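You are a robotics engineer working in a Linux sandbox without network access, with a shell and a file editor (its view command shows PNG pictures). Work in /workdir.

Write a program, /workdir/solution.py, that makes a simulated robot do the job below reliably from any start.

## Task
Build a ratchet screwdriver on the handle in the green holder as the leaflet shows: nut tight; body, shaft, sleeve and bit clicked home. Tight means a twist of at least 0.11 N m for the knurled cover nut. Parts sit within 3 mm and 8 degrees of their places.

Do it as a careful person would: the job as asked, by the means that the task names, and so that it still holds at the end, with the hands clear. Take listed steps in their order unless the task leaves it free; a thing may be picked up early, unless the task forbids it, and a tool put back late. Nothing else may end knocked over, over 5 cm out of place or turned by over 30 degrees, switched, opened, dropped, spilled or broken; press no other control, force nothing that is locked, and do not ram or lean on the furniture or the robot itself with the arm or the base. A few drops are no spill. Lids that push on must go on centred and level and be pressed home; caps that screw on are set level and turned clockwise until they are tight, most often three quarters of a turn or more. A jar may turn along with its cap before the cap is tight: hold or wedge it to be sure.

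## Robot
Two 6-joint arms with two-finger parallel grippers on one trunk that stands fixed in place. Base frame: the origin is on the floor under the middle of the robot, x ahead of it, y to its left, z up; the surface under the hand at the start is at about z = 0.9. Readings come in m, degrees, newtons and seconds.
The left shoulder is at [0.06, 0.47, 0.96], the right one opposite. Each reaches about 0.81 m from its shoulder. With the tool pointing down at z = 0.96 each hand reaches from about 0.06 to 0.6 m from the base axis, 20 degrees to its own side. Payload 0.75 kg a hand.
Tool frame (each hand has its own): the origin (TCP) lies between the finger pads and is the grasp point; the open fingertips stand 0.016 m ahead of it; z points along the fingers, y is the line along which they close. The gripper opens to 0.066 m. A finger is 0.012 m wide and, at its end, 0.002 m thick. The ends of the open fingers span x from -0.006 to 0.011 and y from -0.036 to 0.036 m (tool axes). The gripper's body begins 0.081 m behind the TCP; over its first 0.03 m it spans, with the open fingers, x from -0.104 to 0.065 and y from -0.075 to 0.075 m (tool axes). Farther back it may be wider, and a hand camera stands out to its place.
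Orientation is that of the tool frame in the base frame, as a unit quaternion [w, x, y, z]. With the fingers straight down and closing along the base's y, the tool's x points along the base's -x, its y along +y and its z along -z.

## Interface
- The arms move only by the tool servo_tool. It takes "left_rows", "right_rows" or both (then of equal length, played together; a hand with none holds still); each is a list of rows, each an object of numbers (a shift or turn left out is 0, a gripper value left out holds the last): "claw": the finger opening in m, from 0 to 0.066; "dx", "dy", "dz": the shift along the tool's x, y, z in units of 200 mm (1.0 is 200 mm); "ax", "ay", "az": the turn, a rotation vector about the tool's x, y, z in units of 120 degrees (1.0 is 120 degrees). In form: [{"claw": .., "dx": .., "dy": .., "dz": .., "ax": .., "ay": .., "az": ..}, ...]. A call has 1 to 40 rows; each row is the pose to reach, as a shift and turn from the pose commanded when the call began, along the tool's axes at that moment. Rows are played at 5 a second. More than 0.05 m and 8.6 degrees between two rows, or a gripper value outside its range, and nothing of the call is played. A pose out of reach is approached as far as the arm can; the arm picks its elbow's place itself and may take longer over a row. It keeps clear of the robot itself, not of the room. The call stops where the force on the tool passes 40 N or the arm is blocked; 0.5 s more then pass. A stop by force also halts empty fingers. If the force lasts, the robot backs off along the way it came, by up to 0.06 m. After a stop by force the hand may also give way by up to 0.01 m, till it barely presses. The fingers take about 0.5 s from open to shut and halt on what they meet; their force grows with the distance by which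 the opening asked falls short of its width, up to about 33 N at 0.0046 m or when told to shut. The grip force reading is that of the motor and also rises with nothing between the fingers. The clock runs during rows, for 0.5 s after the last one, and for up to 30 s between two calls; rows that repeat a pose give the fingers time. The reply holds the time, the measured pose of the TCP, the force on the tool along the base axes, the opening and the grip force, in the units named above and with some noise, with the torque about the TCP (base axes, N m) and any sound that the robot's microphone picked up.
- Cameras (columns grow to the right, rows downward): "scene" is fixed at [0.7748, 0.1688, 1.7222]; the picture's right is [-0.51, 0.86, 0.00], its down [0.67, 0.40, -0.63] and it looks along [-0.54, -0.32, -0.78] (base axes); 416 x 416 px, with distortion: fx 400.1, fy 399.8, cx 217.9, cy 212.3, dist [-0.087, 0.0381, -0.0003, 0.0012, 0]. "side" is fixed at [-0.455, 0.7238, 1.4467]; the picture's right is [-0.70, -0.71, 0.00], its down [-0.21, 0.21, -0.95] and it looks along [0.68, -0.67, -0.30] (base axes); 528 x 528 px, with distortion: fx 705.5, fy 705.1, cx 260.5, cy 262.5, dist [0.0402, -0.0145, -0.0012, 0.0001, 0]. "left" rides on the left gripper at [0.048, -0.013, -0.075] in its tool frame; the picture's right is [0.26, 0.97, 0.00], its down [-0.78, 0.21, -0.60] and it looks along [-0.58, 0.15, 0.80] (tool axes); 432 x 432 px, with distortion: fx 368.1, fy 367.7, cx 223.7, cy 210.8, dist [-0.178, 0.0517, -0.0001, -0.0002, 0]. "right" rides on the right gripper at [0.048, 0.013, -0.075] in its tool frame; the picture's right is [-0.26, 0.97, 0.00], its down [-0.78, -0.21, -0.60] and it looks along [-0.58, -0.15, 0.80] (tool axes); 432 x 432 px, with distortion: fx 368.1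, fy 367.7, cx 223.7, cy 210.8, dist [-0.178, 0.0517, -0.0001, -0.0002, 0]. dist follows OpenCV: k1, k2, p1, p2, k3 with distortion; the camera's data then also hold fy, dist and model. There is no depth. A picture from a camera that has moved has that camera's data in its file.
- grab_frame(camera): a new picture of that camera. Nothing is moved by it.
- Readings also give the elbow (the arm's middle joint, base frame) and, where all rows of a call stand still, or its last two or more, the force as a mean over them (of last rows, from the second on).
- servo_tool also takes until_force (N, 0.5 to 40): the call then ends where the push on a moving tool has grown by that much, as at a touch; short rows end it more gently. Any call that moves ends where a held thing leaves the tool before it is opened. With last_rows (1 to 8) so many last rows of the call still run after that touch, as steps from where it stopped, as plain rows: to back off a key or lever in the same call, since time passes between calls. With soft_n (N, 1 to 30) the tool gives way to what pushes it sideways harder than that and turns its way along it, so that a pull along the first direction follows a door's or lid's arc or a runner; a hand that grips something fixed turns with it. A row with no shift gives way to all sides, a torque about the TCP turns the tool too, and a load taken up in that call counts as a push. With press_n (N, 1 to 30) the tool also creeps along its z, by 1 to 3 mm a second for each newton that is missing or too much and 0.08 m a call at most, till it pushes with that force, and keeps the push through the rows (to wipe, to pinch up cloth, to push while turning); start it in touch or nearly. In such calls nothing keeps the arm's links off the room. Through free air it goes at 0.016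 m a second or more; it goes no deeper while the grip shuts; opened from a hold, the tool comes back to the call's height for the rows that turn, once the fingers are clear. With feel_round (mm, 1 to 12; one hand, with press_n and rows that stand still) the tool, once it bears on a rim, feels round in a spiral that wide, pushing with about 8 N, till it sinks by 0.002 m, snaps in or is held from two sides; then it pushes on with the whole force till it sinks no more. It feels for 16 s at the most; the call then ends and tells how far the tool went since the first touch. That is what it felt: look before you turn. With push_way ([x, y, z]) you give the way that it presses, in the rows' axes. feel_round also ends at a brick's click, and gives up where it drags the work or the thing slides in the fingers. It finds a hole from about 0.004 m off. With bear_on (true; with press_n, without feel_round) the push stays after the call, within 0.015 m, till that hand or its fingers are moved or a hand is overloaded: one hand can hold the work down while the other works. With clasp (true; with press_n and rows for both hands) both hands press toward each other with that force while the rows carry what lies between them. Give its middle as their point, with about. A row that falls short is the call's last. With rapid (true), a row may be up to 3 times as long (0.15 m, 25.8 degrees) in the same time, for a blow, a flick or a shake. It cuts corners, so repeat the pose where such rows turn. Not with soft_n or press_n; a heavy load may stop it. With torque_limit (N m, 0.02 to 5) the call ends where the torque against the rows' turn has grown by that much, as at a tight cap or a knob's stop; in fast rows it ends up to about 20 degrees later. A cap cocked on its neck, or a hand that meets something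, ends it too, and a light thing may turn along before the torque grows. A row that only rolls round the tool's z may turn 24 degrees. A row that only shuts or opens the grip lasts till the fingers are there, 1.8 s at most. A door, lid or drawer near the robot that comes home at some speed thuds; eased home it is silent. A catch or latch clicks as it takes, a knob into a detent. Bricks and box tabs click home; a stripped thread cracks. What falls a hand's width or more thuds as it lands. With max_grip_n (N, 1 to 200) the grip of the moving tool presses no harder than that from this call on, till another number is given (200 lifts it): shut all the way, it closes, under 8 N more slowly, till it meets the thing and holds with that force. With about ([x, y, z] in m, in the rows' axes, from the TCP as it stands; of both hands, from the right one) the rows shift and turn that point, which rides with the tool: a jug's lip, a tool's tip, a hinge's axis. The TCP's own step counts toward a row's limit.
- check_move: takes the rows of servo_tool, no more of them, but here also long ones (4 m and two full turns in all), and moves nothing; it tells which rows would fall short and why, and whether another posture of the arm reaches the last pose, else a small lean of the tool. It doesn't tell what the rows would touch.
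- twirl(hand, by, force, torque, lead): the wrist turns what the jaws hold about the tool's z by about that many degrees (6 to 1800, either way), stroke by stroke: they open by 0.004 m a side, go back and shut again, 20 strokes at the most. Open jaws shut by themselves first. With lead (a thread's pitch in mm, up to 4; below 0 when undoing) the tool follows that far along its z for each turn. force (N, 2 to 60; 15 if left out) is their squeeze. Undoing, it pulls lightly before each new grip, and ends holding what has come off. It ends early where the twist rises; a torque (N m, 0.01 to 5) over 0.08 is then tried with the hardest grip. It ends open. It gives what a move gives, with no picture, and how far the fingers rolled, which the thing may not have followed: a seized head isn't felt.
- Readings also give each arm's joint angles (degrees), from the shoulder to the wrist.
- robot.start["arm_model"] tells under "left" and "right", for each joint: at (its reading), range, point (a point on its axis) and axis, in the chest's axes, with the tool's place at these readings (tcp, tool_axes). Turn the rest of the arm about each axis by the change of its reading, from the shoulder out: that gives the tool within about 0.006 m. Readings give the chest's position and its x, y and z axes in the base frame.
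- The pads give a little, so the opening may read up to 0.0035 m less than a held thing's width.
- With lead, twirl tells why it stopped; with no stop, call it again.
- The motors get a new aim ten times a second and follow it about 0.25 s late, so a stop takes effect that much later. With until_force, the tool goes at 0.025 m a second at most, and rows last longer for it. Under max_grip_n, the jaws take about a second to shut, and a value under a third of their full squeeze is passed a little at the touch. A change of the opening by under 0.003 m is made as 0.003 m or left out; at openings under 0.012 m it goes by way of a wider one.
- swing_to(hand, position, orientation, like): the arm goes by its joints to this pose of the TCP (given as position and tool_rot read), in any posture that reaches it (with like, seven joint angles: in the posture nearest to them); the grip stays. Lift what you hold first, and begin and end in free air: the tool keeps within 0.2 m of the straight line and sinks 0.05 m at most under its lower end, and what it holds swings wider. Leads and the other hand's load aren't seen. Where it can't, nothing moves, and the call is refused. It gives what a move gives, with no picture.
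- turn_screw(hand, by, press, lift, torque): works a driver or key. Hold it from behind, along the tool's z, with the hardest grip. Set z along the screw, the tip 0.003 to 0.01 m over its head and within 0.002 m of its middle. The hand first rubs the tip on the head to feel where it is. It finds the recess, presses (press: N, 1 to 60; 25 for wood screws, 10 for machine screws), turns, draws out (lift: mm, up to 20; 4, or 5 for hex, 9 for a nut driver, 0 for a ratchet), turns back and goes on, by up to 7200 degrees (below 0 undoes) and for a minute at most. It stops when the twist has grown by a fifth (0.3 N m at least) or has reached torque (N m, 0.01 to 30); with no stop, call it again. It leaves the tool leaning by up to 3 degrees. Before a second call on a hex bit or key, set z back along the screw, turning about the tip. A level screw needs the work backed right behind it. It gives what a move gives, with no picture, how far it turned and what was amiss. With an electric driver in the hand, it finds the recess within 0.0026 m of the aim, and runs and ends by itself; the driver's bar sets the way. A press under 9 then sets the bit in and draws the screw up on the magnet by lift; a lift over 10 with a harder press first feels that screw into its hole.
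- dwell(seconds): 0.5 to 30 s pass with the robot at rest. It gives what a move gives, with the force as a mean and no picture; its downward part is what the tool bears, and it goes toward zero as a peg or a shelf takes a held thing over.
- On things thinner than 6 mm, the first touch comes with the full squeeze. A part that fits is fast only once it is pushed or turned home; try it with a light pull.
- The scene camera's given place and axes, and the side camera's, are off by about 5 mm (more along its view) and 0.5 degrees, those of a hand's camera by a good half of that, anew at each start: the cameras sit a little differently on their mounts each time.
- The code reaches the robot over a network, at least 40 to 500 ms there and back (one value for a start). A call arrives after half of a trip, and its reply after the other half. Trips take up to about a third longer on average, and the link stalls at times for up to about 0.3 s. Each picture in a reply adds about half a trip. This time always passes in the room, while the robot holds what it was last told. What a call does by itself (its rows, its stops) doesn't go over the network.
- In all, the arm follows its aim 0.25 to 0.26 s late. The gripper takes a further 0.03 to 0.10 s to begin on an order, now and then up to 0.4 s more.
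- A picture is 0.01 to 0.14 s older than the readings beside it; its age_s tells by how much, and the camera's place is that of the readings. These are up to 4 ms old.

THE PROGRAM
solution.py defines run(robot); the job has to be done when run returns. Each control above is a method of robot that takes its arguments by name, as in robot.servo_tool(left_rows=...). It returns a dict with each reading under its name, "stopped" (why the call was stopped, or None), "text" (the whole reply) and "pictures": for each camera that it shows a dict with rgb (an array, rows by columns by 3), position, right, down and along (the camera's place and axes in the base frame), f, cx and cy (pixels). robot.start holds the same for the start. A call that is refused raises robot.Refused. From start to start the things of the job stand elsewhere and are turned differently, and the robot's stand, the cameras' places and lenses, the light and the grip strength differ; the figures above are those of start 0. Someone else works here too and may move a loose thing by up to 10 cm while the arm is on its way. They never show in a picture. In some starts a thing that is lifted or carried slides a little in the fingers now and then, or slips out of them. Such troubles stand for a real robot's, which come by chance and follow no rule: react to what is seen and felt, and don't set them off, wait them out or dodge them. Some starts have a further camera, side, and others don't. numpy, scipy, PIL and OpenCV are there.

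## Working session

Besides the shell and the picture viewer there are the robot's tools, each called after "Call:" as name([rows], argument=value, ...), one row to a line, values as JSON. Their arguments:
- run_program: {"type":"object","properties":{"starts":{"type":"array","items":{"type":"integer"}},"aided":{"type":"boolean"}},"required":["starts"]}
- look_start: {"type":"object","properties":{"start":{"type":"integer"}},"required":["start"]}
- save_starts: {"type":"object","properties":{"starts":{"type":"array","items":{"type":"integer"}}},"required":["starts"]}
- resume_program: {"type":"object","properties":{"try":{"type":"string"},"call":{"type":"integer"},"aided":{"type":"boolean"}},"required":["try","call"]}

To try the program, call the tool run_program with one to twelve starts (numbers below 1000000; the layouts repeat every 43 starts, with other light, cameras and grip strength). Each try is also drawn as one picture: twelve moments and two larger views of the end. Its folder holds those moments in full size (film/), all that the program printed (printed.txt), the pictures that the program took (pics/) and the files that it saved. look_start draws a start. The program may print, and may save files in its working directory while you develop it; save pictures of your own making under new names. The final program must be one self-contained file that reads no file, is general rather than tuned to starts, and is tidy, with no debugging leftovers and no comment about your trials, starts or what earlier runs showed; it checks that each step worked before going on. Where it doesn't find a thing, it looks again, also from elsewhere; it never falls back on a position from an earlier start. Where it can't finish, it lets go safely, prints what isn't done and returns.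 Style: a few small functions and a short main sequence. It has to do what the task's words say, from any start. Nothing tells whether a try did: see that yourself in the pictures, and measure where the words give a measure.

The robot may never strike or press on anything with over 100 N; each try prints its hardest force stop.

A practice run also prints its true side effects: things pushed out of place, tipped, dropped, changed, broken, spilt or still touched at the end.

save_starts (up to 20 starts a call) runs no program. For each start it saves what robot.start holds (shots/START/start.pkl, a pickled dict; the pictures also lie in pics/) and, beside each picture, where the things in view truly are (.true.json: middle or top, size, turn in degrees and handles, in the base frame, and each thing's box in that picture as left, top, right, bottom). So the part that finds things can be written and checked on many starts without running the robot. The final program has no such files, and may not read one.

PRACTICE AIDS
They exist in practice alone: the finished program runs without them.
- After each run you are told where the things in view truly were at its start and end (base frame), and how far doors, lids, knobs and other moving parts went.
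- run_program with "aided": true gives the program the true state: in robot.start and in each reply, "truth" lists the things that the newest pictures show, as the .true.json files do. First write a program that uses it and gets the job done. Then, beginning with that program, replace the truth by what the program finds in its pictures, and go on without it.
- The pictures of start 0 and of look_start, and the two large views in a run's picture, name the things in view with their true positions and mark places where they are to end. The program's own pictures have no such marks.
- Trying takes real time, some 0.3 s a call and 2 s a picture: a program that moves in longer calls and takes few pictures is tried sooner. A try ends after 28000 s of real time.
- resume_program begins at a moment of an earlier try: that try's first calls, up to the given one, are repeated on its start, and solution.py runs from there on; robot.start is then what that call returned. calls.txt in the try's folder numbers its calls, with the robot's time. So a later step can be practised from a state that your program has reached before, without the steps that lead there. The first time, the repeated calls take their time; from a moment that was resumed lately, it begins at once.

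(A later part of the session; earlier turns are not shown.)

```bash
cd /workdir/src; cat f_plan.py g_look.py
```

```text
# ---------------------------------------------------------------- planning

Grasps = namedtuple('Grasps', 'tools widths costs')
Place = namedtuple('Place', 'parent poses mouth depth')
Move = namedtuple('Move', 'cost hand grasp width place target')
RELAY = 50


def strain(hand, tools):
    """How awkward the poses are for the arm and its camera; 1000 and more is too awkward."""
    _, shoulder, elbow, twist, pitch, roll = joints(hand.side, shift(z=25) @ tools).T / DEG
    beyond = np.max([33 - elbow, elbow - 165, shoulder - 62, 20 - pitch, pitch - 120, abs(roll) - 158, abs(twist) - 150,
                     100 * tools[..., 2, 2].T - 12], axis=0)
    view = np.arccos(-(tools @ hand.mount)[..., 2, 2].T) / DEG
    return (np.maximum(0, 62 - elbow) + 0.05 * abs(roll) + 0.1 * abs(twist) + 0.4 * abs(view - 45)
            + 0.5 * np.maximum(0, view - 58) + 2 * np.maximum(0, beyond + 10) + 1000 * (beyond > 0)).T


def crowding(room):
    return 8 * max(0, 2.5 - room) + 1000 * (room < -0.8)


def grasps(part, pose):
    """The ways to hold the part as it rests in this pose, with the tool's poses in the part's frame."""
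    kind, sites = part.kind, []
    if pose[2, 2] > 0.7:
        sites = [(site, kind.width, 0) for site in turned(pose @ shift(z=kind.grip), kind.step)]
    else:
        width, middle, floor = max(kind.width, 7.5), kind.height / 2, apply(pose, part.shape.skin)[:, 2].min()
        holds = [(along, 0, 0, width, 0) for along in (middle, kind.grip + 6)]
        holds += [(middle, skew, 0, width * 1.1 + 0.25 * abs(skew), 20 + abs(skew)) for skew in (-35, -18, 18, 35)]
        holds += [(middle, 90, aside, kind.height, 30 + 4 * abs(aside)) for aside in (-2.5, 0, 2.5) if kind.height < 32]
        for (along, skew, aside, across, cost), heading, side in product(holds, (0, 180), (0, 15, -15)):
            site = frame((pose @ shift(z=along))[:3, 3]) @ spin(z=azimuth(pose[:, 2]) + heading + skew)
            sink = min((site[2, 3] - floor) / MM - 1.2 - abs(side) / 12, 4)
            sites.append((site @ shift(x=aside, z=-sink) @ spin(x=side), across, cost + abs(side)))
    leans = np.array([pointing(0, lean) @ inv(TIP @ shift(x=lean / 10)) for lean in range(-35, 46, 5)])
    return Grasps(np.vstack([inv(pose) @ site @ leans for site, _, _ in sites]),
                  *(np.repeat([site[k] for site in sites], len(leans)) for k in (1, 2)))


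def costs(hand, ways, poses):
    return ways.costs + strain(hand, poses[:, None] @ ways.tools)


def usable(hand, ways, poses, obstacles, gap):
    """Those of the ways that suit the part in one of these poses, with what that costs added."""
    table = costs(hand, ways, poses)
    for row, k in np.argwhere(table < 1000):
        table[row, k] += crowding(obstacles.room(hand, poses[row] @ ways.tools[k], ways.widths[k] + gap))
    return Grasps(*(column[table.min(0) < 1000] for column in (ways.tools, ways.widths, table.min(0))))


def easiest(hand, ways, place, obstacles, limit=1000):
    """The easiest of the ways to hold the part at the place; it has no hand if none costs less than the limit."""
    poses = shift(z=place.depth) @ place.poses
    table, best = costs(hand, ways, poses), Move(limit, *[None] * 5)
    for row, k in zip(*np.unravel_index(np.argsort(table, axis=None), table.shape)):
        if table[row, k] >= best.cost:
            break
        cost = table[row, k] + crowding(obstacles.room(hand, poses[row] @ ways.tools[k], ways.widths[k] + 6))
        if cost < best.cost:
            best = Move(cost, hand, ways.tools[k], ways.widths[k], place, place.poses[row])
    return best


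def square(ways):
    """Those of the ways in which the fingers close straight across the part's axis."""
    return Grasps(*(column[abs(ways.tools[:, 2, 1]) < 0.1] for column in ways))


def stands(bench, part, obstacles):
    """Free places between the hands where the part can be set down, upright or lying, with their costs."""
    kind, (x, y), held = part.kind, bench.holder.pose()[:2, 3], isinstance(part.parent, Hand)
    attitudes = list(turned(np.eye(4), 30 if kind.symmetry == 180 or held else 360)) * (kind.name not in ('shaft', 'bit'))
    if not attitudes or part.pose()[2, 2] < 0.7:
        attitudes += list(turned(np.eye(4), 20) @ lying(part))
    places = []
    for spot, attitude in product(bench.ground(grid((x - 0.085, x + 0.05), (y + 0.07, 0.12), 16)), attitudes):
        points = apply(frame(spot) @ attitude, part.shape.skin)
        foot, on_board = points[points[:, 2] < spot[2] + 2 * MM], spot[2] > TABLE + 0.01
        if min(bench.on_board(foot).min(), bench.off_holes(foot).min() - 2) > 5 if on_board else bench.on_board(points).max() < -10:
            places.append((RELAY, Place(bench.board if on_board else None, (frame(spot) @ attitude)[None], 0, 0)))
    if kind.name in ('shaft', 'magnet'):
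        places.append((RELAY - 15, Place(bench.board, turned(bench.board.pose() @ shift(*SPARE_HOLE, -8), 30), 8, 2)))
    return [(cost, place) for cost, place in places
            if part.shape.distance(apply(inv(place.poses[0]), obstacles.near(place.poses[0]))).min(initial=1) > 6 * MM]


def lying(part):
    """The part's pose as it lies along x, with its middle over the origin."""
    roll = -azimuth(part.local[2]) if isinstance(part.parent, Hand) else 90 * part.name.startswith('pawl')
    pose = spin(y=90) @ shift(z=-part.kind.height / 2) @ spin(z=roll)
    return frame([0, 0, -apply(pose, part.shape.skin)[:, 2].min()]) @ pose


def next_move(bench, part, later=None):
    """The easiest move of the part to its seat, or else to a stand from which it gets there, now or on the later bench."""
    kind, source, later, right = part.kind, part.pose(), later or bench, bench.right
    now, then = Obstacles(bench.known(but=part)), Obstacles(later.known(but=part))
    seat = Place(bench.host(part), turned(later.seat(part), kind.symmetry), kind.mouth, kind.depth)
    best = easiest(right, usable(right, square(grasps(part, source)), source[None], then, 9), seat, then)
    if best.cost < RELAY + 10:
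        return best
    ways = {hand: usable(hand, grasps(part, source), source[None], now, 9) for hand in bench.hands}
    total, onward, relays = best.cost, {}, []
    for extra, place in stands(bench, part, now):
        upright = place.poses[0, 2, 2] > 0.7
        if upright not in onward:
            onward[upright] = usable(right, square(grasps(part, place.poses[0])), shift(z=kind.depth) @ seat.poses, then, 6)
        rest = extra + costs(right, onward[upright], place.poses).min(initial=1000)
        relays += [(rest + costs(hand, ways[hand], place.poses).min(initial=1000), extra, hand, place, onward[upright])
                   for hand in bench.hands if rest < total]
    for bound, extra, hand, place, next_ways in sorted(relays, key=lambda relay: relay[0]):
        if bound >= total - 5:
            break
        first = easiest(hand, ways[hand], place, now, total - extra)
        if first.hand:
            second = easiest(right, next_ways, Place(None, first.target[None], 0, 0), then, total - extra - first.cost)
            best, total = (first, extra + first.cost + second.cost) if second.hand else (best, total)
    if not best.hand:
        raise NoWay(f'the hands find no way to take the {part.name} to its place')
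    return best


def within_reach(hand, pose, elbow=31):
    """The pose, drawn toward the shoulder as far as the arm needs to reach it."""
    while joints(hand.side, pose)[2] < elbow * DEG:
        pose = frame(0.01 * (SHOULDER[hand.side] - pose[:3, 3]) * [1, 1, 0.3]) @ pose
    return pose


def route(hand, goal, opening, obstacles, load):
    """The poses of a way to the goal that leads up, across and down, as low as the obstacles allow."""
    start, best = hand.pose(), (-np.inf, None)
    for rise, back in sorted(product((0, 25, 50, 90, 140, 200), (0, 60, 130)), key=sum):
        height = max(start[2, 3], goal[2, 3]) + rise * MM
        poses = [within_reach(hand, frame([-back * MM, 0, height - end[2, 3]]) @ end) for end in (start, goal)]
        poses.append(within_reach(hand, goal, 25))
        way = hand.way(poses, 25)
        room = min((obstacles.room(hand, tool, opening, load) for tool in way
                    if min(np.linalg.norm((tool - end)[:3, 3]) for end in (start, goal)) > 0.015), default=20)
        if room > best[0] + 2 and abs(np.diff(joints(hand.side, way), axis=0)).max() < 30 * DEG:
            best = room, poses
        if best[0] > 14:
            break
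    require(best[0] > 0, 'the way is blocked')
    return best[1]


def vantage(bench, points, distance, obstacles):
    """The hand and the pose from which its camera sees most of the points, from above and from about this distance."""
    best = 1000, None, None
    for hand in bench.hands:
        back = frame(-(hand.mount @ frame([0, 0, distance]))[:3, 3])
        tools = np.array([frame(points.mean(0)) @ pointing(heading, lean) @ back
                          for heading in np.arange(0, 360, 20) + np.random.uniform(20) for lean in (-35, -20, -5, 10)])
        for cost, tool in sorted(zip(strain(hand, tools), tools), key=lambda option: option[0]):
            if cost < best[0]:
                cost += 200 * (1 - obstacles.seen(hand, tool, points).mean())
            if cost < best[0] and obstacles.room(hand, tool, 66) > 100 * distance:
                best = cost, hand, tool
    return best[1:]


def peephole(hand, tool, load, mouth, obstacles):
    """The nearest pose to this one from which the camera sees, past the fingers, what is round the mouth of a seat."""
    points = obstacles.points[np.linalg.norm(obstacles.points - mouth[:3, 3], axis=1) < 0.025]
    offsets = sorted(product(range(-48, 49, 8), repeat=2), key=np.linalg.norm)
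    for pose in (shift(*offset) @ tool for offset in offsets):
        if obstacles.seen(hand, pose, points, hand.width()).mean() > 0.2 and obstacles.room(hand, pose, hand.width(), load) > 7:
            return pose
    return tool


# ---------------------------------------------------------------- looking

ROUGH = np.array([8, 8, 0, 0, 0, 1.5])
STILL, HELD = np.array([1, 1, 0.1, 0, 0, 0.4]), np.array([0.8, 0.15, 0.8, 0.5, 2, 2])
STANDING, SEATED = np.array([1, 1, 0.2, 0.7, 0.7, 2]), np.array([0.3, 0.3, 2, 0.7, 0.7, 1.5])


def travel(bench, hand, goal, opening=None):
    for other in bench.hands:
        if other is not hand and not other.resting():
            park(bench, other)
    fly(bench, hand, goal, opening)


def fly(bench, hand, goal, opening):
    load = bench.load(hand)
    poses = route(hand, goal, max(hand.width(), opening or 0), Obstacles(bench.known(but=load)), load)
    hand.move(*poses, opening=opening)


def park(bench, hand):
    fly(bench, hand, hand.rest, None)
    hand.swing(hand.rest)


def pivot(thing):
    """The frame, in its parent's, in which a thing may be off: held things turn about the fingertips."""
    if not isinstance(thing.parent, Hand) or abs(thing.local[1, 2]) > 0.7:
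        return frame(thing.local[:3, 3])
    return TIP @ spin(y=azimuth(thing.local[[2, 0], 2]))


def look(bench, hand, anchor, loose={}, picture=None):
    """Corrects the hand's pose by the anchor, and those of the loose things {thing: spread}, from a picture.

    Returns how well the edges of each thing in view are matched."""
    picture, tool, things = picture or hand.snap(), hand.pose(), bench.known()
    loose = {**{thing: STILL for thing in things if thing.parent is None and thing is not anchor.root()},
             **{bench.handle: np.array([0.2, 0.2, 0.02, 0.4, 0.4, 0.7])}, **loose}
    pivots, masks = [pivot(thing) for thing in loose], hand.fingers(inv(hand.mount), hand.width())

    def locals_(x):
        return {thing: about @ nudged(np.eye(4), amounts) @ inv(about) @ thing.local
                for thing, about, amounts in zip(loose, pivots, x[6:].reshape(-1, 6))}

    def scene(x):
        moved, poses = locals_(x), {None: np.eye(4), hand: nudged(tool, x[:6])}
        view = inv(poses[hand] @ hand.mount)

        def placed(thing):
            if thing not in poses:
                poses[thing] = placed(thing.parent) @ moved.get(thing, thing.local)
            return poses[thing]
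        return [(thing.shape, view @ placed(thing)) for thing in things] + masks

    spread, best = np.concatenate([hand.doubt(), *loose.values()]) * np.tile(UNITS, 1 + len(loose)), (-1,)
    for scale in (1, 3):
        score, x, owners, match = fit(picture, scene, spread * scale)
        matches = {thing: match[owners == k].mean() for k, thing in enumerate(things) if (owners == k).sum() > 7}
        if score > best[0] + 0.02:
            best = score, x, matches
        if score > 0.5 and all(matches.get(thing, 1) > 0.45 for thing in (anchor, *loose) if thing.kind):
            break
    score, x, matches = best
    if score > 0.3:
        for thing, local in locals_(x).items():
            thing.local = local
        hand.offsets, hand.checked = joints(hand.side, nudged(tool, x[:6])) - hand.angles(), hand.angles()
    return matches


def sight(picture, camera, doubt, shapes, attitudes, spots, blur, masks=()):
    """The best score and pose of a group of [(shape, pose)] in a picture from a camera that is off by about doubt."""
    def trial(pose):
        def scene(x):
            view = inv(nudged(camera, x[:6]))
            return [(shape, view @ where) for shape, where in [(s, nudged(pose, x[6:]) @ p) for s, p in shapes] + list(masks)]

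        score, x, _, _ = fit(picture, scene, np.r_[doubt, blur, blur, 0, 0, 0, 4] * np.tile(UNITS, 2))
        return score, nudged(pose, x[6:])

    poses = search(picture, inv(camera), shapes, attitudes, spots, blur)
    return max(map(trial, poses[:6]), key=lambda result: result[0], default=(0, None))


def overlook(bench, hand, y):
    """A picture of the table at y, from high above its near edge."""
    travel(bench, hand, within_reach(hand, frame([0.3, y, 1.15]) @ pointing(0, 0), 45))
    picture = hand.snap()
    picture.cover(hand.fingers(inv(hand.mount), hand.width()))
    return picture


def sightings(bench, scene, shapes, attitudes, spots):
    """Where a large thing seems to be: in the scene picture, and then from the hands along the table."""
    yield sight(scene, scene.pose, np.repeat([5, 0.5], 3), shapes, attitudes, spots, 3)
    for y in (-0.05, -0.25, 0.1, 0.25):
        hand = bench.hands[y > 0]
        picture = overlook(bench, hand, y)
        yield sight(picture, hand.pose() @ hand.mount, hand.doubt(), shapes, attitudes, spots, 7, hand.fingers(hand.pose(), 66))


def locate(bench, scene, thing, yaws, spots, hands):
    """Finds a large thing with what it carries, and makes sure of it with these hands' cameras."""
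    group = [other for other in bench.things if other.root() is thing]
    shapes = [(other.shape, inv(thing.pose()) @ other.pose()) for other in group if not other.kind or other.kind.width > 13]
    for score, pose in sightings(bench, scene, shapes, [spin(z=yaw) for yaw in yaws], spots):
        thing.local, found = pose if score > 0.4 else thing.local, score > 0.4
        for hand in hands if found else ():
            picture = overlook(bench, hand, np.clip(pose[1, 3], *sorted([hand.rest[1, 3], -hand.rest[1, 3] / 20])))
            for other in group:
                other.known = True
            loose = {thing: ROUGH} if hand is hands[0] else {}
            found = found and look(bench, hand, thing, loose, picture).get(thing, 0) > 0.35
        for other in group:
            other.known = found
        if found:
            return True


def survey(bench):
    for hand in bench.hands:
        hand.swing(hand.rest)
    scene = Picture(bench.robot.grab_frame(camera='scene')['pictures']['scene'])
    require(locate(bench, scene, bench.holder, range(-20, 21, 20), grid((0.25, 0.62), (-0.45, 0.2), 6), [bench.right]),
            'the holder is not to be seen')
    x, y = bench.holder.pose()[:2, 3]
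    if locate(bench, scene, bench.leaflet, range(-15, 16, 3), grid((x + 0.12, x + 0.3), (y - 0.2, y + 0.1), 8), []):
        look(bench, bench.right, bench.holder, {bench.leaflet: ROUGH})
    bench.leaflet.shape = bench.leaflet.shape.mask()
    require(locate(bench, scene, bench.board, range(-60, 61, 4), grid((0.25, 0.62), (-0.2, 0.35), 6, TABLE + 0.025), bench.hands),
            'the parts board is not to be seen')


def find_turn(bench, hand, part):
    """Finds out how an upright part with flats or slots is turned."""
    picture, local, results = hand.snap(), part.local, []
    for angle in range(0, part.kind.symmetry if part.kind.symmetry in (60, 180) else 1, 10):
        part.local = local @ spin(z=angle)
        results.append((look(bench, hand, part, {part: SEATED}, picture).get(part, 0), part.local))
    part.local = max(results, key=lambda result: result[0])[1]


def glance(bench, part, hand, spots):
    """Looks for the part on those of the spots that the hand sees. Returns a score, a pose and which spots these are."""
    picture, others = hand.snap(), bench.known()
    look(bench, hand, bench.board, picture=picture)
    tool, camera, best = hand.pose(), hand.pose() @ hand.mount, (0, None)
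    seen = Obstacles(others).seen(hand, tool, spots + [0, 0, 3 * MM])
    masks = [(thing.shape.mask(), thing.pose()) for thing in others if thing is not bench.board] + hand.fingers(tool, 66)
    picture.cover([(shape, inv(camera) @ pose) for shape, pose in masks])
    attitudes = [pose @ lying(part) for pose in turned(np.eye(4), 10)]
    attitudes += [spin(z=yaw) for yaw in range(0, part.kind.symmetry % 360 or 1, 15)]
    size = max(part.kind.height, part.kind.width)
    for speck in specks(picture, inv(camera), spots[seen & (bench.off_holes(spots) > 6)], size):
        near = spots[np.linalg.norm(spots - speck, axis=1) < (0.6 * size + 3) * MM]
        score, pose = sight(picture, camera, np.repeat([1, 0.2], 3), [(part.shape, np.eye(4))], attitudes, near, 2, masks)
        if score > 0.3:
            score += 0.5 * distinctness(picture, apply(inv(camera) @ pose, part.shape.skin))
            best = max(best, (score, pose), key=lambda result: result[0])
    return *best, seen


def approach(bench, points, distance):
    """Takes a camera to where it sees the points. Returns its hand, if there is a way."""
    hand, tool = vantage(bench, points, distance, Obstacles(bench.known()))
    if hand:
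        travel(bench, hand, tool, 66)
    return hand


def still_there(bench, part):
    """Whether a second look, from elsewhere, shows the part about where it should be."""
    hand = approach(bench, part.points(), 0.16)
    part.known = True
    part.known = bool(hand and look(bench, hand, part.root(), {part: np.array([1, 1, 2, 3, 3, 4])}).get(part, 0) > 0.5)
    return part.known


def confirm(bench, part, pose, spots):
    """Whether the part, which seems to lie loose in this pose, shows there from close by."""
    points = apply(pose, part.shape.skin)
    if hand := approach(bench, points, 0.16):
        score, pose, _ = glance(bench, part, hand, spots[np.linalg.norm((spots - points.mean(0))[:, :2], axis=1) < 0.025])
        if score > 0.75:
            part.put(bench.board if bench.on_board(points.mean(0)) > 0 else None, pose)
            part.known = True
            if pose[2, 2] > 0.7:
                find_turn(bench, hand, part)
    return part.known


def find(bench, part):
    """Searches the table and the board for a part, beginning where it was last."""
    if part.parent and still_there(bench, part):
        return
    x = bench.holder.pose()[0, 3]
    spots = bench.ground(grid((x - 0.135, x + 0.21), (-0.5, 0.42), 2))
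    last = part.pose() if part.local[:3, 3].any() else (bench.board.pose() + bench.holder.pose()) / 2
    chances = 1 / (1 + (np.linalg.norm((spots - last[:3, 3])[:, :2], axis=1) / 0.12) ** 3)
    for _ in range(25):
        likeliest = spots[np.random.choice(len(spots), 300, p=chances / chances.sum())]
        near = np.linalg.norm(likeliest[:, None] - likeliest, axis=2) < 0.09
        points = likeliest[near[near.sum(1).argmax()]]
        chances[np.linalg.norm(spots - points.mean(0), axis=1) < 0.09] *= 0.7
        if hand := approach(bench, points + [0, 0, 3 * MM], 0.27):
            score, pose, seen = glance(bench, part, hand, spots)
            chances[seen] *= 0.05
            if score > 0.65 and confirm(bench, part, pose, spots):
                return
    raise Mishap(f'the {part.name} is not to be seen')
```

```bash
cd /workdir/src; cat h_work.py x_dbg.py x_res.py x_arg.py res.sh; cat ../dev/sm.sh ../dev/rt.py ../dev/ed.py
```

```text
# ---------------------------------------------------------------- handling the parts

ATTEMPTS = 6


def check(bench, hand, part, spread, anchor=None, loose={}):
    """Looks at the part; if it is not where it should be, it counts as lost."""
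    part.known = bool(look(bench, hand, anchor or part, {part: spread, **loose}).get(part, 1) > 0.33)
    require(part.known, f'the {part.name} is not where it was')


def pick(bench, part, move):
    hand, grasp = move.hand, move.grasp

    def tool(height):
        return shift(z=height) @ part.pose() @ grasp

    obstacles = Obstacles(bench.known(but=part))
    opening = next((move.width + gap for gap in (15, 12) if obstacles.room(hand, tool(0), move.width + gap) > 2), move.width + 9)
    clear = (part.points()[:, 2].max() - (tool(0) @ TIP)[2, 3]) / MM + 5
    travel(bench, hand, tool(clear + 20), opening)
    check(bench, hand, part, STANDING)
    hand.move(tool(clear + 3))
    check(bench, hand, part, STANDING / 2)
    hand.settle(tool(clear + 3), TIP, 1, 3)
    hand.move(tool(2), step=6)
    check(bench, hand, part, STANDING / 2)
    hand.settle(tool(2), TIP, 0.5, 1.5)
    hand.dip(tool(-0.5), TIP)
    off = change(np.eye(4), inv(hand.pose() @ TIP) @ tool(0) @ TIP)
    width = hand.grip(0)
    part.known = bool(abs(width - move.width + 1) < 4.5 and width > 1.5)
    require(part.known, f'the fingers have missed the {part.name}')
    sunk = part.kind.mouth if part.parent is bench.host(part) else (bench.ground(part.points()) - part.points()).max() / MM
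    part.parent, part.local = hand, TIP @ nudged(np.eye(4), off * [1, 0, 1, 0, 1, 0]) @ inv(grasp @ TIP)
    hand.rise(14 + sunk)


def lower(bench, hand, part, place, goal):
    """Brings the held part down to its goal at a place, as far as it goes freely."""
    anchor = place.parent or bench.board

    def tool(height, aside=(0, 0), twist=0):
        return shift(*aside, height) @ goal.pose() @ spin(z=twist) @ inv(part.local)

    for attempt, twist in enumerate((0, 0, 6, -6, 12, -12, 18, -18, 24, -24, 30)):
        view = tool(place.mouth + 16)
        if anchor.kind:
            view = peephole(hand, view, part, shift(z=place.mouth) @ goal.pose(), Obstacles(bench.known(but=part)))
        travel(bench, hand, view)
        look(bench, hand, anchor, {part: HELD})
        hand.move(tool(place.mouth + 6, twist=twist))
        look(bench, hand, anchor, {part: HELD / 2})
        require(hand.width() > 1.5, f'the {part.name} has slipped out')
        if not place.mouth:
            hand.settle(tool(5), part.local, 1.5, 2)
            return hand.dip(tool(-2), part.local)
        aside = np.random.normal(0, min(0.3 * attempt, 0.6), 2)
        if part.name.startswith('pawl'):
            aside += 0.08 * (anchor.pose()[:2, :2] @ part.kind.seat[:2])
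        hand.enter(tool(place.mouth, aside, twist), part.local)
        hand.sink(tool(place.depth, aside, twist), part.local)
        if hand.above(tool(place.depth), part.local) < min(4.5, (place.mouth - place.depth) / 2):
            return
        hand.rise(place.mouth + 5 - hand.above(tool(0), part.local))
    raise Mishap(f'the {part.name} does not go in')


def release(hand, part, place, goal):
    top = (part.points()[:, 2].max() - (hand.pose() @ TIP)[2, 3]) / MM
    hand.grip(hand.width() + 7)
    kept = [0, 0, 0.6 * (part.kind.push is not None)] if place.mouth else [1, 1, 0]
    part.put(place.parent, frame((part.pose() - goal.pose())[:3, 3] * kept) @ goal.pose())
    hand.rise(top + 12)


def carry(bench, part, move):
    goal, lay = Thing('goal', None), part.pose()[2, 2] < 0.7
    goal.put(move.place.parent, move.target)
    if part.parent is not move.hand:
        pick(bench, part, move)
    lower(bench, move.hand, part, move.place, goal)
    release(move.hand, part, move.place, goal)
    if lay and goal.pose()[2, 2] > 0.7 and part.name in ('body', 'gear', 'sleeve'):
        find_turn(bench, move.hand, part)


def proud(part):
    """By how many mm the part stands above its seat."""
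    return part.local[2, 3] / MM - part.kind.seat[2]


def push(bench, part):
    """Presses the part down till it clicks: with the fingertips on its top, or the pointed bit between them."""
    hand, kind, obstacles = bench.right, part.kind, Obstacles(bench.known(but=part))
    pointed, opening = kind.name == 'bit', kind.push or 0
    corner, top = shift(8.8, 0, 16), shift(z=16 if pointed else kind.height)
    ways = np.array([top @ pointing(heading, lean) @ inv(corner)
                     for heading in (50, 90, 130, -50, -90, -130) for lean in range(3, 46, 4)])
    way = ways[np.argmin([strain(hand, tool) + crowding(obstacles.room(hand, tool, opening)) for tool in part.pose() @ ways])]
    travel(bench, hand, shift(z=22) @ part.pose() @ way, opening)
    check(bench, hand, part, SEATED)
    hand.move(shift(z=6) @ part.pose() @ way)
    check(bench, hand, part, SEATED / 2)
    if pointed:
        hand.settle(part.pose() @ way, corner, 0.5)
        hand.grip(0)
    else:
        hand.enter(part.pose() @ way, corner)
    for force in (12, 18, 23, 27) if kind.push is not None else (6,):
        if not hand.clicked:
            hand.press(corner, force)
    hand.grip(opening)
    part.local[2, 3] = kind.seat[2] * MM
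    hand.rise(20)


def stroke(hand, tools):
    """Turns what the hand grips through these poses; returns the twists felt on the way."""
    twists = []
    for pair in zip(tools[1::2], tools[2::2]):
        hand.move(*pair, learn=False)
        twists.append(-np.dot(hand.read('torque'), hand.reading()[:3, 2]))
        if min(twists[-2:]) > 0.17 and len(twists) > 1:
            break
    return twists


def tighten(bench, nut):
    """Turns the nut clockwise, stroke by stroke, till it is down and the fingers slip on it."""
    hand, obstacles, angles = bench.right, Obstacles(bench.known(but=nut)), range(60, -61, -15)
    ways = np.array([[spin(z=angle) for angle in angles] @ grasp for grasp in grasps(nut, nut.pose()).tools])
    strains = strain(hand, nut.pose() @ ways).max(1)
    way = next((ways[k] for k in np.argsort(strains)
                if min(obstacles.room(hand, tool, 50) for tool in nut.pose() @ ways[k, ::2]) > 1), ways[strains.argmin()])
    travel(bench, hand, shift(z=25) @ nut.pose() @ way[0], 50)
    check(bench, hand, nut, SEATED * [1, 1, 1, 1, 1, 0])
    for count in range(16):
        hand.move(nut.pose() @ way[0], step=8)
        check(bench, hand, nut, SEATED * [1, 1, 0.5, 1, 1, 0])
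        hand.settle(nut.pose() @ way[0], TIP, 0.7, 1.5)
        hand.grip(0, 26 if count < 12 else 200)
        twists = stroke(hand, [shift(z=-0.05 * k) @ tool for k, tool in enumerate(nut.pose() @ way)])
        hand.grip(50)
        if min(twists[-2:]) > 0.17:
            return hand.rise(25)
        hand.move(*(nut.pose() @ way)[-3::-2], step=30)
    raise Mishap('the nut does not get tight')


def secure(bench, part):
    """Gets a part that is on its host home, and makes sure that it is."""
    hand, kind = bench.right, part.kind
    check(bench, hand, part, SEATED)
    if kind.name == 'nut':
        tighten(bench, part)
    elif kind.push is not None and not hand.clicked or proud(part) > 2:
        push(bench, part)
    if kind.name == 'nut' or kind.push is not None or proud(part) > 2:
        check(bench, hand, part, SEATED)
    require(proud(part) < (2 if kind.push is None or hand.clicked else 0.5), f'the {part.name} is not home')
    part.local = shift(*kind.seat) @ spin(z=azimuth(part.local[:, 0]))


def put_down(bench, hand, part):
    """Sets the held part down wherever that is easiest; it will have to be looked for."""
    obstacles, best = Obstacles(bench.known(but=part)), Move(1000, *[None] * 5)
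    ways = Grasps(inv(part.local)[None], np.array([hand.width()]), np.zeros(1))
    for _, place in stands(bench, part, obstacles):
        if not place.mouth and (move := easiest(hand, ways, place, obstacles, best.cost)).hand:
            best = move
    require(best.hand, f'there is no room to put the {part.name} down')
    carry(bench, part, best)
    part.known = False


def write_off(bench, part):
    """Notes that the part has left the fingers: it may have dropped into its seat or its rack."""
    pose, part.known = part.pose(), False
    part.put(None, pose)
    for parent, place in ((bench.host(part), part.kind.seat), (bench.board, part.kind.rack)):
        if place and np.linalg.norm((parent.pose() @ shift(*place) - pose)[:2, 3]) < 8 * MM:
            part.parent, part.local = parent, shift(*place) @ spin(z=azimuth((inv(parent.pose()) @ pose)[:, 0]))


def recover(bench):
    """After a mishap the hands let go of what is not theirs, back off, and put down what they still hold."""
    for hand in bench.hands:
        part = bench.load(hand)
        if not hand.resting():
            with suppress(Mishap):
                if not part:
                    hand.grip(hand.width() + 6)
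                hand.move(within_reach(hand, shift(z=35) @ hand.pose()), step=6, learn=False)
            hand.swing(hand.reading())
        if part and hand.width() < 1.5:
            write_off(bench, part)
        elif part:
            put_down(bench, hand, part)


def persist(bench, job, *arguments):
    """Does a job; after a mishap it goes on from what has come of that."""
    for attempt in range(ATTEMPTS):
        try:
            if attempt:
                recover(bench)
            return job(bench, *arguments)
        except (Mishap, bench.robot.Refused) as mishap:
            print(trouble := str(mishap))
    raise Mishap(trouble)


def mount(bench, part):
    """Gets the part from wherever it is to its seat. One that has twice not gone home is lifted off and set on anew."""
    if not part.known:
        find(bench, part)
    for _ in range(3):
        if part.parent is not bench.host(part) or part.misfits == 2 and proud(part) > 1:
            part.misfits = 0
            carry(bench, part, next_move(bench, part))
    require(part.parent is bench.host(part), f'the {part.name} has not got to its seat')
    part.misfits += 1
    secure(bench, part)


def fetch_early(bench, part):
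    """Finds the loose part, and moves it now if the finished screwdriver would be in the way of taking it."""
    if not part.known:
        find(bench, part)
    later = bench.finished(but=part)
    with suppress(NoWay):
        if next_move(later, part).cost < 120:
            return
    with suppress(NoWay):
        if not (move := next_move(bench, part, later)).place.mouth:
            carry(bench, part, move)


def withdraw(bench):
    for hand in bench.hands:
        if not hand.resting():
            park(bench, hand)


def run(robot):
    bench = Bench(robot)
    left = list(bench.parts)
    try:
        persist(bench, survey)
        with suppress(Mishap):
            persist(bench, fetch_early, left[-1])
        while left:
            bench.right.clicked = False
            persist(bench, mount, left[0])
            left.pop(0)
    except Mishap:
        print('Not done:', ', '.join(part.name for part in left))
        with suppress(Mishap):
            persist(bench, recover)
    with suppress(Mishap):
        persist(bench, withdraw)


import pickle, os, time, traceback
LOGF = open('log.txt', 'w')
np.set_printoptions(suppress=True, linewidth=200)
D = dict(n=0, calls=0, last=None, fits=[], t0=time.time(), rep=None)
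def log(*a): print(*a, file=LOGF, flush=True)
_print = print
def print(*a, **k):
    _print(*a, **k)
    if not k: log('!!', *a, 'call', D['calls'])
def fmt(v): return '[' + ' '.join(f'{a:.1f}' for a in np.asarray(v) / UNITS[:len(v)]) + ']'
def draw(pic, shapes, name, scale=2):
    im = cv2.resize((255 * (pic.rgb[..., ::-1] / 255.) ** .75).astype(np.uint8), None, fx=scale, fy=scale, interpolation=cv2.INTER_CUBIC)
    if shapes:
        for p in pic.outline(shapes, 3)[2]: cv2.circle(im, tuple(np.round(((p + .5) * scale - .5) * 16).astype(int)), 11, (0, 0, 255), -1, cv2.LINE_AA, 4)
    cv2.imwrite(name + '.jpg', im, [1, 85])
WORD = {'body': 'ratchet body', 'nut': 'cover nut', 'bit': 'head bit', 'handle': 'bare', 'holder': 'bare'}
def tru(name):
    w = WORD.get(name, name.split()[0])
    return ' | '.join(f"{t['centre'][:2]} y{t['yaw']:.0f} t{t['tilt']} z{t['foot_top_z'][0]}" for t in (D['last'] or {}).get('truth', []) if w in t['name'] and 'socket' not in t['name'])
class Counted:
    def __init__(s, r): s.r = r; s.start = r.start; s.Refused = r.Refused
    def __getattr__(s, k):
        def f(**a):
            D['calls'] += 1; r = getattr(s.r, k)(**a)
            if k == 'grab_frame': D['last'] = r
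            else:
                D['rep'] = r
                extra = [l for l in r['text'].split('\n') if l and not l.startswith(('left', 'right', 'chest', 'clock'))]
                if extra or r['stopped']: log('     <', D['calls'], r['stopped'] or '', *[e[:150] for e in extra])
            return r
        return f
def force(h): return f"F{list(h.read('wrist_force'))} w{h.width():.1f}"
def wrap(name):
    def deco(g):
        f = globals()[name]; globals()[name] = lambda *a, **k: g(f, *a, **k)
    return deco
@wrap('fit')
def _(f, picture, scene, spread):
    r = f(picture, scene, spread); D['fits'].append((picture, scene(r[1]), r)); return r
@wrap('look')
def _(f, bench, hand, anchor, loose={}, picture=None):
    D['fits'] = []; old = hand.pose(); olds = {t: t.pose() for t in loose}; locs = {t: t.local for t in loose}; d = hand.doubt()[0]
    m = f(bench, hand, anchor, loose, picture); D['n'] += 1
    pic, shapes, r = max(D['fits'], key=lambda e: e[2][0]); who = next(iter(loose), anchor)
    draw(pic, shapes, f"{D['n']:03d}{who.name.replace(' ', '')}")
    D.setdefault('shots', []).append((D['n'], hand.side, D['last']['pictures'].get(hand.side), old, hand.mount, hand.width()))
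    log('   look', D['n'], hand.side[0], 'd%.1f' % d, fmt(change(old, hand.pose())), '/'.join('%.2f' % e[2][0] for e in D['fits']), f'{anchor.name}:{m.get(anchor, -1):.2f}' * (anchor is not who),
        f'{who.name}:{m.get(who, -1):.2f}', *[fmt(change(locs[t], t.local)) for t in loose], 'T', tru(who.name))
    return m
@wrap('sight')
def _(f, picture, camera, *a):
    D['fits'] = []; t0 = time.time(); s, pose = f(picture, camera, *a); D['n'] += 1
    if D['fits']: pic, shapes, r = max(D['fits'], key=lambda e: e[2][0]); draw(pic, shapes, f"{D['n']:03d}sight")
    log('   sight', D['n'], *['%.2f' % e[2][0] for e in D['fits']], pose is not None and (pose[:3, 3].round(3).tolist(), round(pose[2, 2], 1), round(azimuth(pose[:, 0 if pose[2, 2] > .7 else 2]))), '%.0fs' % (time.time() - t0))
    return s, pose
@wrap('next_move')
def _(f, bench, part, later=None):
    t0 = time.time(); m = f(bench, part, later); q = lambda p: (joints(m.hand.side, p @ m.grasp) / DEG).round().astype(int).tolist()
    lean = lambda t: round(np.arccos(-t[2, 2]) / DEG * np.sign(-t[2, 0]))
    log(' plan', part.name, m.hand.side, 'cost %.0f' % m.cost, 'lean', lean(part.pose() @ m.grasp), lean(m.target @ m.grasp), 'w%.0f' % m.width, 'to', getattr(m.place.parent, 'name', 'table'), m.target[:3, 3].round(3).tolist(), q(part.pose()), q(m.target), '%.0fs' % (time.time() - t0))
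    return m
@wrap('pick')
def _(f, bench, part, move):
    f(bench, part, move); log('  picked', force(move.hand))
@wrap('release')
def _(f, hand, part, place, goal):
    log('  release', fmt(change(goal.pose(), part.pose())), force(hand)); f(hand, part, place, goal)
@wrap('peephole')
def _(f, hand, tool, *a):
    r = f(hand, tool, *a)
    if abs(r - tool).max() > 1e-6: log('   peep', fmt(change(tool, r)[:2]))
    return r
@wrap('stroke')
def _(f, hand, tools):
    r = f(hand, tools); log('  stroke', np.round(r, 2), force(hand)); return r
@wrap('recover')
def _(f, bench):
    log(' recover', [getattr(bench.load(h), 'name', None) for h in bench.hands], [round(h.width(), 1) for h in bench.hands]); f(bench)
@wrap('find')
def _(f, bench, part):
    log(' find', part.name); f(bench, part); log(' found', part.pose()[:3, 3].round(3), 'T', tru(part.name))
@wrap('mount')
def _(f, bench, part):
    state = [{k: v for k, v in h.__dict__.items() if k != 'robot'} for h in bench.hands], [(getattr(t.parent, 'name', None), t.local, t.known) for t in bench.things], D['calls'], D['n']
    for h in state[0]: h['reply'] = {k: v for k, v in h['reply'].items() if k != 'pictures'}
    name = f"state_{part.name.replace(' ', '')}"; D[name] = D.get(name, -1) + 1; pickle.dump(state, open(name + str(D[name] or '') + '.pkl', 'wb'))
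    log('MOUNT', part.name, 'call', D['calls'], 'clock', D['rep']['clock'], 'real %.0f' % (time.time() - D['t0'])); f(bench, part)
    log('DONE', part.name, 'yaw %.0f' % azimuth(part.pose()[:, 0]), 'T', tru(part.name))
for _name in ('enter', 'sink', 'press'):
    def _w(f, name):
        def g(self, a, b):
            c = D['calls']; f(self, a, b)
            log('    ', name, fmt(change(a @ b, self.pose() @ b)) if name != 'press' else b, force(self), D['calls'] - c)
        return g
    setattr(Hand, _name, _w(getattr(Hand, _name), _name))
def resumed(robot, path):
    H, T, D['calls'], D['n'] = pickle.load(open(path, 'rb')); Hand.mount_error = lambda s: np.zeros(6)
    bench = Bench(robot); by = {t.name: t for t in bench.things}; D['rep'] = H[0]['reply']
    for h, d in zip(bench.hands, H): h.__dict__.update(d)
    for t, (p, l, k) in zip(bench.things, T): t.parent, t.local, t.known = by.get(p), l, k
    bench.leaflet.shape = bench.leaflet.shape.mask()
    return bench
@wrap('run')
def _(f, robot):
    try: f(Counted(robot))
    except Exception: log(traceback.format_exc()); raise
    finally: pickle.dump(D.get('shots'), open('shots.pkl', 'wb')); log('END calls', D['calls'], 'real %.0f' % (time.time() - D['t0']))


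def run(robot):
    bench = resumed(Counted(robot), PATH)
    try:
        for part in bench.parts[[p.name for p in bench.parts].index(FIRST):]:
            bench.right.clicked = False
            persist(bench, mount, part)
        persist(bench, withdraw)
    except Exception: log(traceback.format_exc())
    pickle.dump(D.get('shots'), open('shots.pkl', 'wb'))
PATH, FIRST = '/workdir/runs/031_start7/state_bit.pkl', 'bit'
cd /workdir/src; echo "PATH, FIRST = '/workdir/runs/$1/state_$(echo $2 | tr -d ' ').pkl', '$2'" > x_arg.py; sh mk.sh x_dbg.py x_res.py x_arg.py $3; grep "MOUNT $2" ../runs/$1/log.txt | head -1
# summary of tries: sm.sh 033
cd /workdir/runs; for d in $1_start*; do echo "== $d $(tail -1 $d/log.txt)"; grep -E "^!!|^ recover|^ found" $d/log.txt | cut -c1-${2:-130} | uniq | head -${3:-14}; done
from common import *
import types
src=open('/workdir/dev/libx.py').read(); exec(src)
def load(run,part):
    H,T,_,_=pickle.load(open(f'/workdir/runs/{run}/state_{part}.pkl','rb'))
    Hand.mount_error=lambda s:np.zeros(6)
    bench=Bench(types.SimpleNamespace(start=H[0]['reply'])); by={t.name:t for t in bench.things}
    for h,d in zip(bench.hands,H): h.__dict__.update(d)
    for t,(p,l,k) in zip(bench.things,T): t.parent,t.local,t.known=by.get(p),l,k
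    bench.leaflet.shape=bench.leaflet.shape.mask()
    return bench
if __name__=='__main__':
    b=load('031_start4','bit'); b.parts[-1].known=False; ob=Obstacles(b.known()); h=b.right
    S=pickle.load(open('/workdir/runs/031_start4/shots.pkl','rb')); p0=[s for s in S if s[0]==136][0][3]
    print(p0[:3,3],(joints('right',p0)/DEG).round())
    h.pose=lambda:p0
    pts=apply(frame([.329,-.123,.903])@spin(z=159)@spin(y=90),SHAPES['bit'].skin)
    for k in range(6):
        _,tool=vantage(b,pts,.16,ob,[h]); w=h.way(route(h,tool,66,ob,None),20); q=joints('right',w)/DEG
        print(tool[:3,3].round(3),q[-1].round(),'min',q.min(0).round(),'max',q.max(0).round(),'step',abs(np.diff(q,axis=0)).max(0).round())
    d=json.load(open('/workdir/shots/4/pics/000_scene.true.json'))
    for t in (d if isinstance(d,list) else d.get('things',d.get('truth'))):
        if 'leaf' in t['name'] or 'board' in t['name'] or 'bit' in t['name']: print(t)
import os
os.chdir('/workdir/src')
def sub(f,a,b,n=1):
    s=open(f).read(); assert s.count(a)>=1,(f,a); open(f,'w').write(s.replace(a,b) if n==0 else s.replace(a,b,n))
def cut(f,a,b,new):
    s=open(f).read(); i=s.index(a); j=s.index(b,i+1) if b else len(s); open(f,'w').write(s[:i]+new+s[j:])
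```

```bash
cd /workdir/runs; ls -d 033*; head -40 033_start10/log.txt | cut -c1-220; echo; grep -n -B14 -A6 '^!!' 033_start2/log.txt | head -60 | cut -c1-240
```

```text
033_start0
033_start1
033_start10
033_start11
033_start12
033_start14
033_start2
033_start3
033_start5
033_start6
033_start8
033_start9
   sight 1 0.67 0.54 0.49 0.63 0.42 0.42 ([0.424, -0.114, 0.9], np.float64(1.0), 0) 5s
   look 2 r d6.0 [0.7 -0.3 1.2 -0.1 2.4 0.5] 0.74  holder:0.74 [-1.3 0.5 0.0 0.0 0.0 -0.2] T [0.423, -0.12] y-90 t0 z0.908
   sight 3 0.87 0.88 0.87 0.36 0.36 0.35 ([0.582, -0.218, 0.9], np.float64(1.0), -6) 3s
   look 4 r d0.5 [0.1 -0.0 0.1 0.1 -0.0 0.0] 0.71 holder:0.75 leaflet:0.65 [-3.7 0.6 0.0 0.0 0.0 -0.8] T [0.582, -0.222] y-96 t0 z0.9
   sight 5 0.70 0.70 0.70 0.69 0.68 0.66 ([0.411, 0.178, 0.925], np.float64(1.0), 0) 38s
   look 6 r d1.5 [0.8 -0.0 -0.0 -0.2 -0.2 0.0] 0.73  board:-1.00 [-0.0 -0.0 0.0 0.0 0.0 -0.0] T [0.408, 0.173] y-90 t0 z0.9
   sight 7 0.15 0.17 0.17 0.18 0.16 0.14 ([0.538, -0.073, 0.925], np.float64(1.0), -62) 42s
   sight 8 0.16 0.14 0.22 0.24 0.18 0.17 ([0.571, -0.198, 0.925], np.float64(1.0), -7) 18s
   sight 9 0.16 0.16 0.16 0.16 0.16 0.70 ([0.402, 0.183, 0.925], np.float64(1.0), 4) 44s
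   look 10 r d0.6 [-0.0 -0.0 -0.2 0.0 0.1 -0.0] 0.73  board:-1.00 [-0.0 -0.0 0.0 0.0 0.0 -0.0] T [0.408, 0.173] y-90 t0 z0.9
   sight 11 0.72 0.71 0.74 0.70 0.20 0.15 ([0.413, 0.184, 0.925], np.float64(1.0), 5) 35s
   look 12 r d0.6 [0.0 0.0 0.0 -0.0 0.0 -0.0] 0.74  board:-1.00 [-0.0 -0.0 0.0 0.0 0.0 -0.0] T [0.408, 0.173] y-90 t0 z0.9
!! the parts board is not to be seen call 40
 recover [None, None] [66.0, 66.0]
   sight 13 0.67 0.54 0.50 0.63 0.36 0.42 ([0.424, -0.114, 0.9], np.float64(1.0), 0) 2s
   look 14 r d1.3 [0.0 -0.0 -0.1 0.1 0.1 0.0] 0.73  holder:0.73 [-0.4 0.3 0.0 0.0 0.0 -0.0] T [0.423, -0.12] y-90 t0 z0.908
   sight 15 0.00 0.00 0.00 0.00 0.00 0.00 ([0.543, -0.314, 0.9], np.float64(1.0), -15) 0s
   sight 16 0.00 0.00 0.00 0.00 0.00 0.00 ([0.543, -0.314, 0.9], np.float64(1.0), -15) 1s
   sight 17 0.00 0.00 0.00 0.00 0.00 0.00 ([0.543, -0.314, 0.9], np.float64(1.0), -15) 1s
   sight 18 0.00 0.00 0.00 0.00 0.00 0.00 ([0.607, -0.042, 0.9], np.float64(1.0), -15) 1s
   sight 19 False 0s
   sight 20 0.70 0.70 0.70 0.69 0.68 0.66 ([0.411, 0.178, 0.925], np.float64(1.0), 0) 30s
   look 21 r d1.4 [0.6 -0.1 0.2 -0.0 -0.2 0.1] 0.73  board:-1.00 [0.0 0.0 0.0 0.0 0.0 0.0] T [0.408, 0.173] y-90 t0 z0.9
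   sight 22 0.17 0.16 0.16 0.17 0.17 0.16 ([0.525, -0.062, 0.925], np.float64(1.0), -40) 39s
   sight 23 0.18 0.18 0.16 0.15 0.21 0.17 ([0.58, -0.185, 0.925], np.float64(1.0), -12) 17s
   sight 24 0.16 0.15 0.16 0.15 0.70 0.16 ([0.402, 0.184, 0.925], np.float64(1.0), 4) 31s
   look 25 r d0.6 [0.0 -0.0 -0.1 -0.0 0.0 -0.0] 0.73  board:-1.00 [-0.0 -0.0 0.0 0.0 0.0 -0.0] T [0.408, 0.173] y-90 t0 z0.9
   sight 26 0.71 0.69 0.73 0.14 0.68 0.17 ([0.413, 0.184, 0.925], np.float64(1.0), 5) 20s
   look 27 r d0.6 [0.0 0.0 0.1 0.0 -0.0 0.0] 0.74  board:-1.00 [0.0 0.0 0.0 0.0 0.0 0.0] T [0.408, 0.173] y-90 t0 z0.9
!! the parts board is not to be seen call 94
 recover [None, None] [66.0, 66.0]
   sight 28 0.67 0.54 0.50 0.63 0.36 0.39 ([0.424, -0.114, 0.9], np.float64(1.0), 0) 2s
   look 29 r d1.3 [-0.0 -0.0 -0.2 0.1 0.2 0.0] 0.75  holder:0.75 [0.6 0.2 0.0 0.0 0.0 -0.1] T [0.423, -0.12] y-90 t0 z0.908
   sight 30 0.00 0.00 0.00 0.00 0.00 0.00 ([0.544, -0.314, 0.9], np.float64(1.0), -15) 0s
   sight 31 0.00 0.00 0.00 0.00 0.00 0.00 ([0.544, -0.314, 0.9], np.float64(1.0), -15) 0s
   sight 32 0.00 0.00 0.00 0.00 0.00 0.00 ([0.544, -0.314, 0.9], np.float64(1.0), -15) 0s
   sight 33 0.00 0.00 0.00 0.00 0.00 0.00 ([0.6, -0.042, 0.9], np.float64(1.0), -15) 1s
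   sight 34 False 0s
   sight 35 0.70 0.70 0.70 0.69 0.68 0.66 ([0.411, 0.178, 0.925], np.float64(1.0), 0) 12s
   look 36 r d1.3 [0.7 -0.2 -0.1 -0.2 -0.2 0.0] 0.74  board:-1.00 [0.0 0.0 0.0 0.0 0.0 0.0] T [0.408, 0.173] y-90 t0 z0.9

48-   look 40 r d0.8 [0.0 0.0 0.0 0.0 0.0 0.0] 0.26/0.29 handle:0.22 body:0.22 [0.0 0.0 0.0 0.0 0.0 0.0] T [0.409, -0.325] y-80 t52 z1.009
49-   look 41 r d0.6 [0.0 0.0 0.0 0.0 0.0 0.0] 0.23/0.27 handle:0.17 body:0.23 [0.0 0.0 0.0 0.0 0.0 0.0] T [0.409, -0.325] y-80 t50 z1.011
50-     enter [1.0 0.7 -6.9 -0.9 0.3 0.6] F[1.9, 0.9, -2.9] w29.6 15
51-     sink [4.6 2.2 8.0 0.8 -1.4 -0.2] F[2.1, 0.3, 10.6] w29.6 4
52-   look 42 r d0.8 [0.0 0.0 0.0 0.0 0.0 0.0] 0.24/0.27 handle:0.16 body:0.23 [0.0 0.0 0.0 0.0 0.0 0.0] T [0.409, -0.326] y-79 t52 z1.017
53-   look 43 r d1.5 [-2.9 -1.6 -4.1 0.9 -0.9 -1.1] 0.24/0.31 handle:0.27 body:0.22 [-3.2 -0.7 -0.3 -0.5 -5.1 -3.2] T [0.409, -0.327] y-74 t51 z1.011
54-     enter [0.6 0.2 -3.4 -0.9 0.1 0.5] F[2.1, 1.1, -0.8] w29.6 19
55-     sink [3.1 2.7 5.4 0.8 -1.4 -0.1] F[1.5, 0.0, 8.5] w29.6 5
56-   look 44 r d2.4 [0.1 -0.0 -5.3 1.4 0.1 0.4] 0.29/0.33 handle:0.56 body:0.21 [-1.9 -0.2 -2.6 -3.4 -0.1 -8.4] T [0.412, -0.327] y-78 t59 z1.027
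57-   look 45 r d2.5 [0.0 0.0 0.0 0.0 0.0 0.0] 0.27/0.28 handle:0.51 body:0.21 [0.0 0.0 0.0 0.0 0.0 0.0] T [0.413, -0.324] y-92 t61 z1.018
58-     enter [-0.2 1.3 -3.2 0.3 1.4 -0.6] F[-0.7, -0.8, -3.0] w29.6 7
59-     sink [2.8 1.8 2.4 0.7 -1.3 0.1] F[2.5, 1.4, 6.4] w29.6 6
60-  release [3.0 1.7 4.4 0.7 -1.3 -5.9] F[2.5, 1.4, 6.4] w29.6
61-   look 46 r d2.5 [0.0 0.0 0.0 0.0 0.0 0.0] 0.20/0.22  body:0.22 [0.0 0.0 0.0 0.0 0.0 0.0] T [0.414, -0.322] y-93 t58 z0.998
62:!! the body is not where it was call 146
63- recover [None, None] [36.4, 66.0]
64-MOUNT body call 149 clock 325.6 real 319
65- find body
66-   look 47 r d3.3 [-0.6 -2.7 2.3 -0.7 -0.2 -1.0] 0.47/0.46 holder:0.68 body:0.26 [-0.2 -0.7 2.6 0.8 -0.3 -1.5] T [0.414, -0.322] y-93 t58 z0.998
67-   look 48 r d4.0 [0.2 0.6 2.4 0.0 -0.3 -0.1] 0.64  board:0.94 T [0.43, -0.035] y-83 t0 z0.9
68-   sight 49 0.15 0.14 0.12 0.19 0.14 0.12 ([0.456, -0.45, 0.917], np.float64(0.0), -13) 5s
--
196-   sight 177 0.08 0.06 0.06 0.11 0.04 0.12 ([0.503, -0.354, 0.917], np.float64(0.0), 175) 4s
197-   sight 178 0.03 0.05 0.02 0.03 0.03 0.02 ([0.529, -0.465, 0.917], np.float64(0.0), -140) 3s
198-   sight 179 0.08 0.05 0.03 0.07 0.05 0.07 ([0.549, -0.468, 0.917], np.float64(0.0), -167) 3s
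199-   look 180 r d4.0 [3.6 -2.9 1.0 0.5 0.2 -0.2] 0.63  board:0.79 T [0.43, -0.035] y-83 t0 z0.9
200-   sight 181 0.25 0.25 0.23 0.26 0.22 0.23 ([0.531, -0.315, 0.917], np.float64(0.0), 132) 4s
201-   sight 182 0.11 0.15 0.18 0.18 0.09 0.14 ([0.486, -0.185, 0.917], np.float64(0.0), 100) 3s
202-   sight 183 0.19 0.15 0.12 0.13 0.12 0.11 ([0.451, -0.129, 0.942], np.float64(0.0), -82) 2s
203-   sight 184 0.11 0.14 0.15 0.09 0.08 0.12 ([0.458, -0.268, 0.917], np.float64(0.0), -11) 3s
204-   sight 185 0.14 0.12 0.14 0.11 0.09 0.07 ([0.465, -0.318, 0.917], np.float64(0.0), 49) 2s
205-   look 186 r d4.0 [-2.7 2.0 -1.8 -0.3 0.0 0.3] 0.75  board:-1.00 T 
206-   sight 187 0.09 0.08 0.10 0.09 0.04 0.07 ([0.499, -0.365, 0.917], np.float64(0.0), 167) 5s
207-   sight 188 0.02 0.02 0.02 0.03 0.03 0.03 ([0.485, -0.509, 0.917], np.float64(0.0), 61) 2s
208-   sight 189 0.03 0.02 0.03 0.07 0.05 0.02 ([0.545, -0.433, 0.917], np.float64(0.0), -158) 2s
209-   sight 190 0.03 0.03 0.03 0.02 0.03 0.03 ([0.463, -0.493, 0.9], np.float64(1.0), 134) 2s
210:!! the body is not to be seen call 203
211- recover [None, None] [66.0, 66.0]
212-MOUNT body call 206 clock 614.7 real 845
213- find body
214-   look 191 r d2.4 [3.1 -0.5 -1.2 -0.2 0.3 -0.4] 0.46/0.49 holder:0.69 body:0.27 [-2.0 0.9 -12.0 1.9 -12.3 8.2] T [0.525, -0.303] y109 t95 z0.891
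215-   look 192 r d1.2 [0.1 0.0 -0.6 -0.2 -0.1 0.1] 0.73  board:0.87 T [0.43, -0.035] y-83 t0 z0.9
216-   sight 193 0.24 0.23 0.24 0.23 0.17 0.23 ([0.477, -0.165, 0.9], np.float64(1.0), 30) 1s
```

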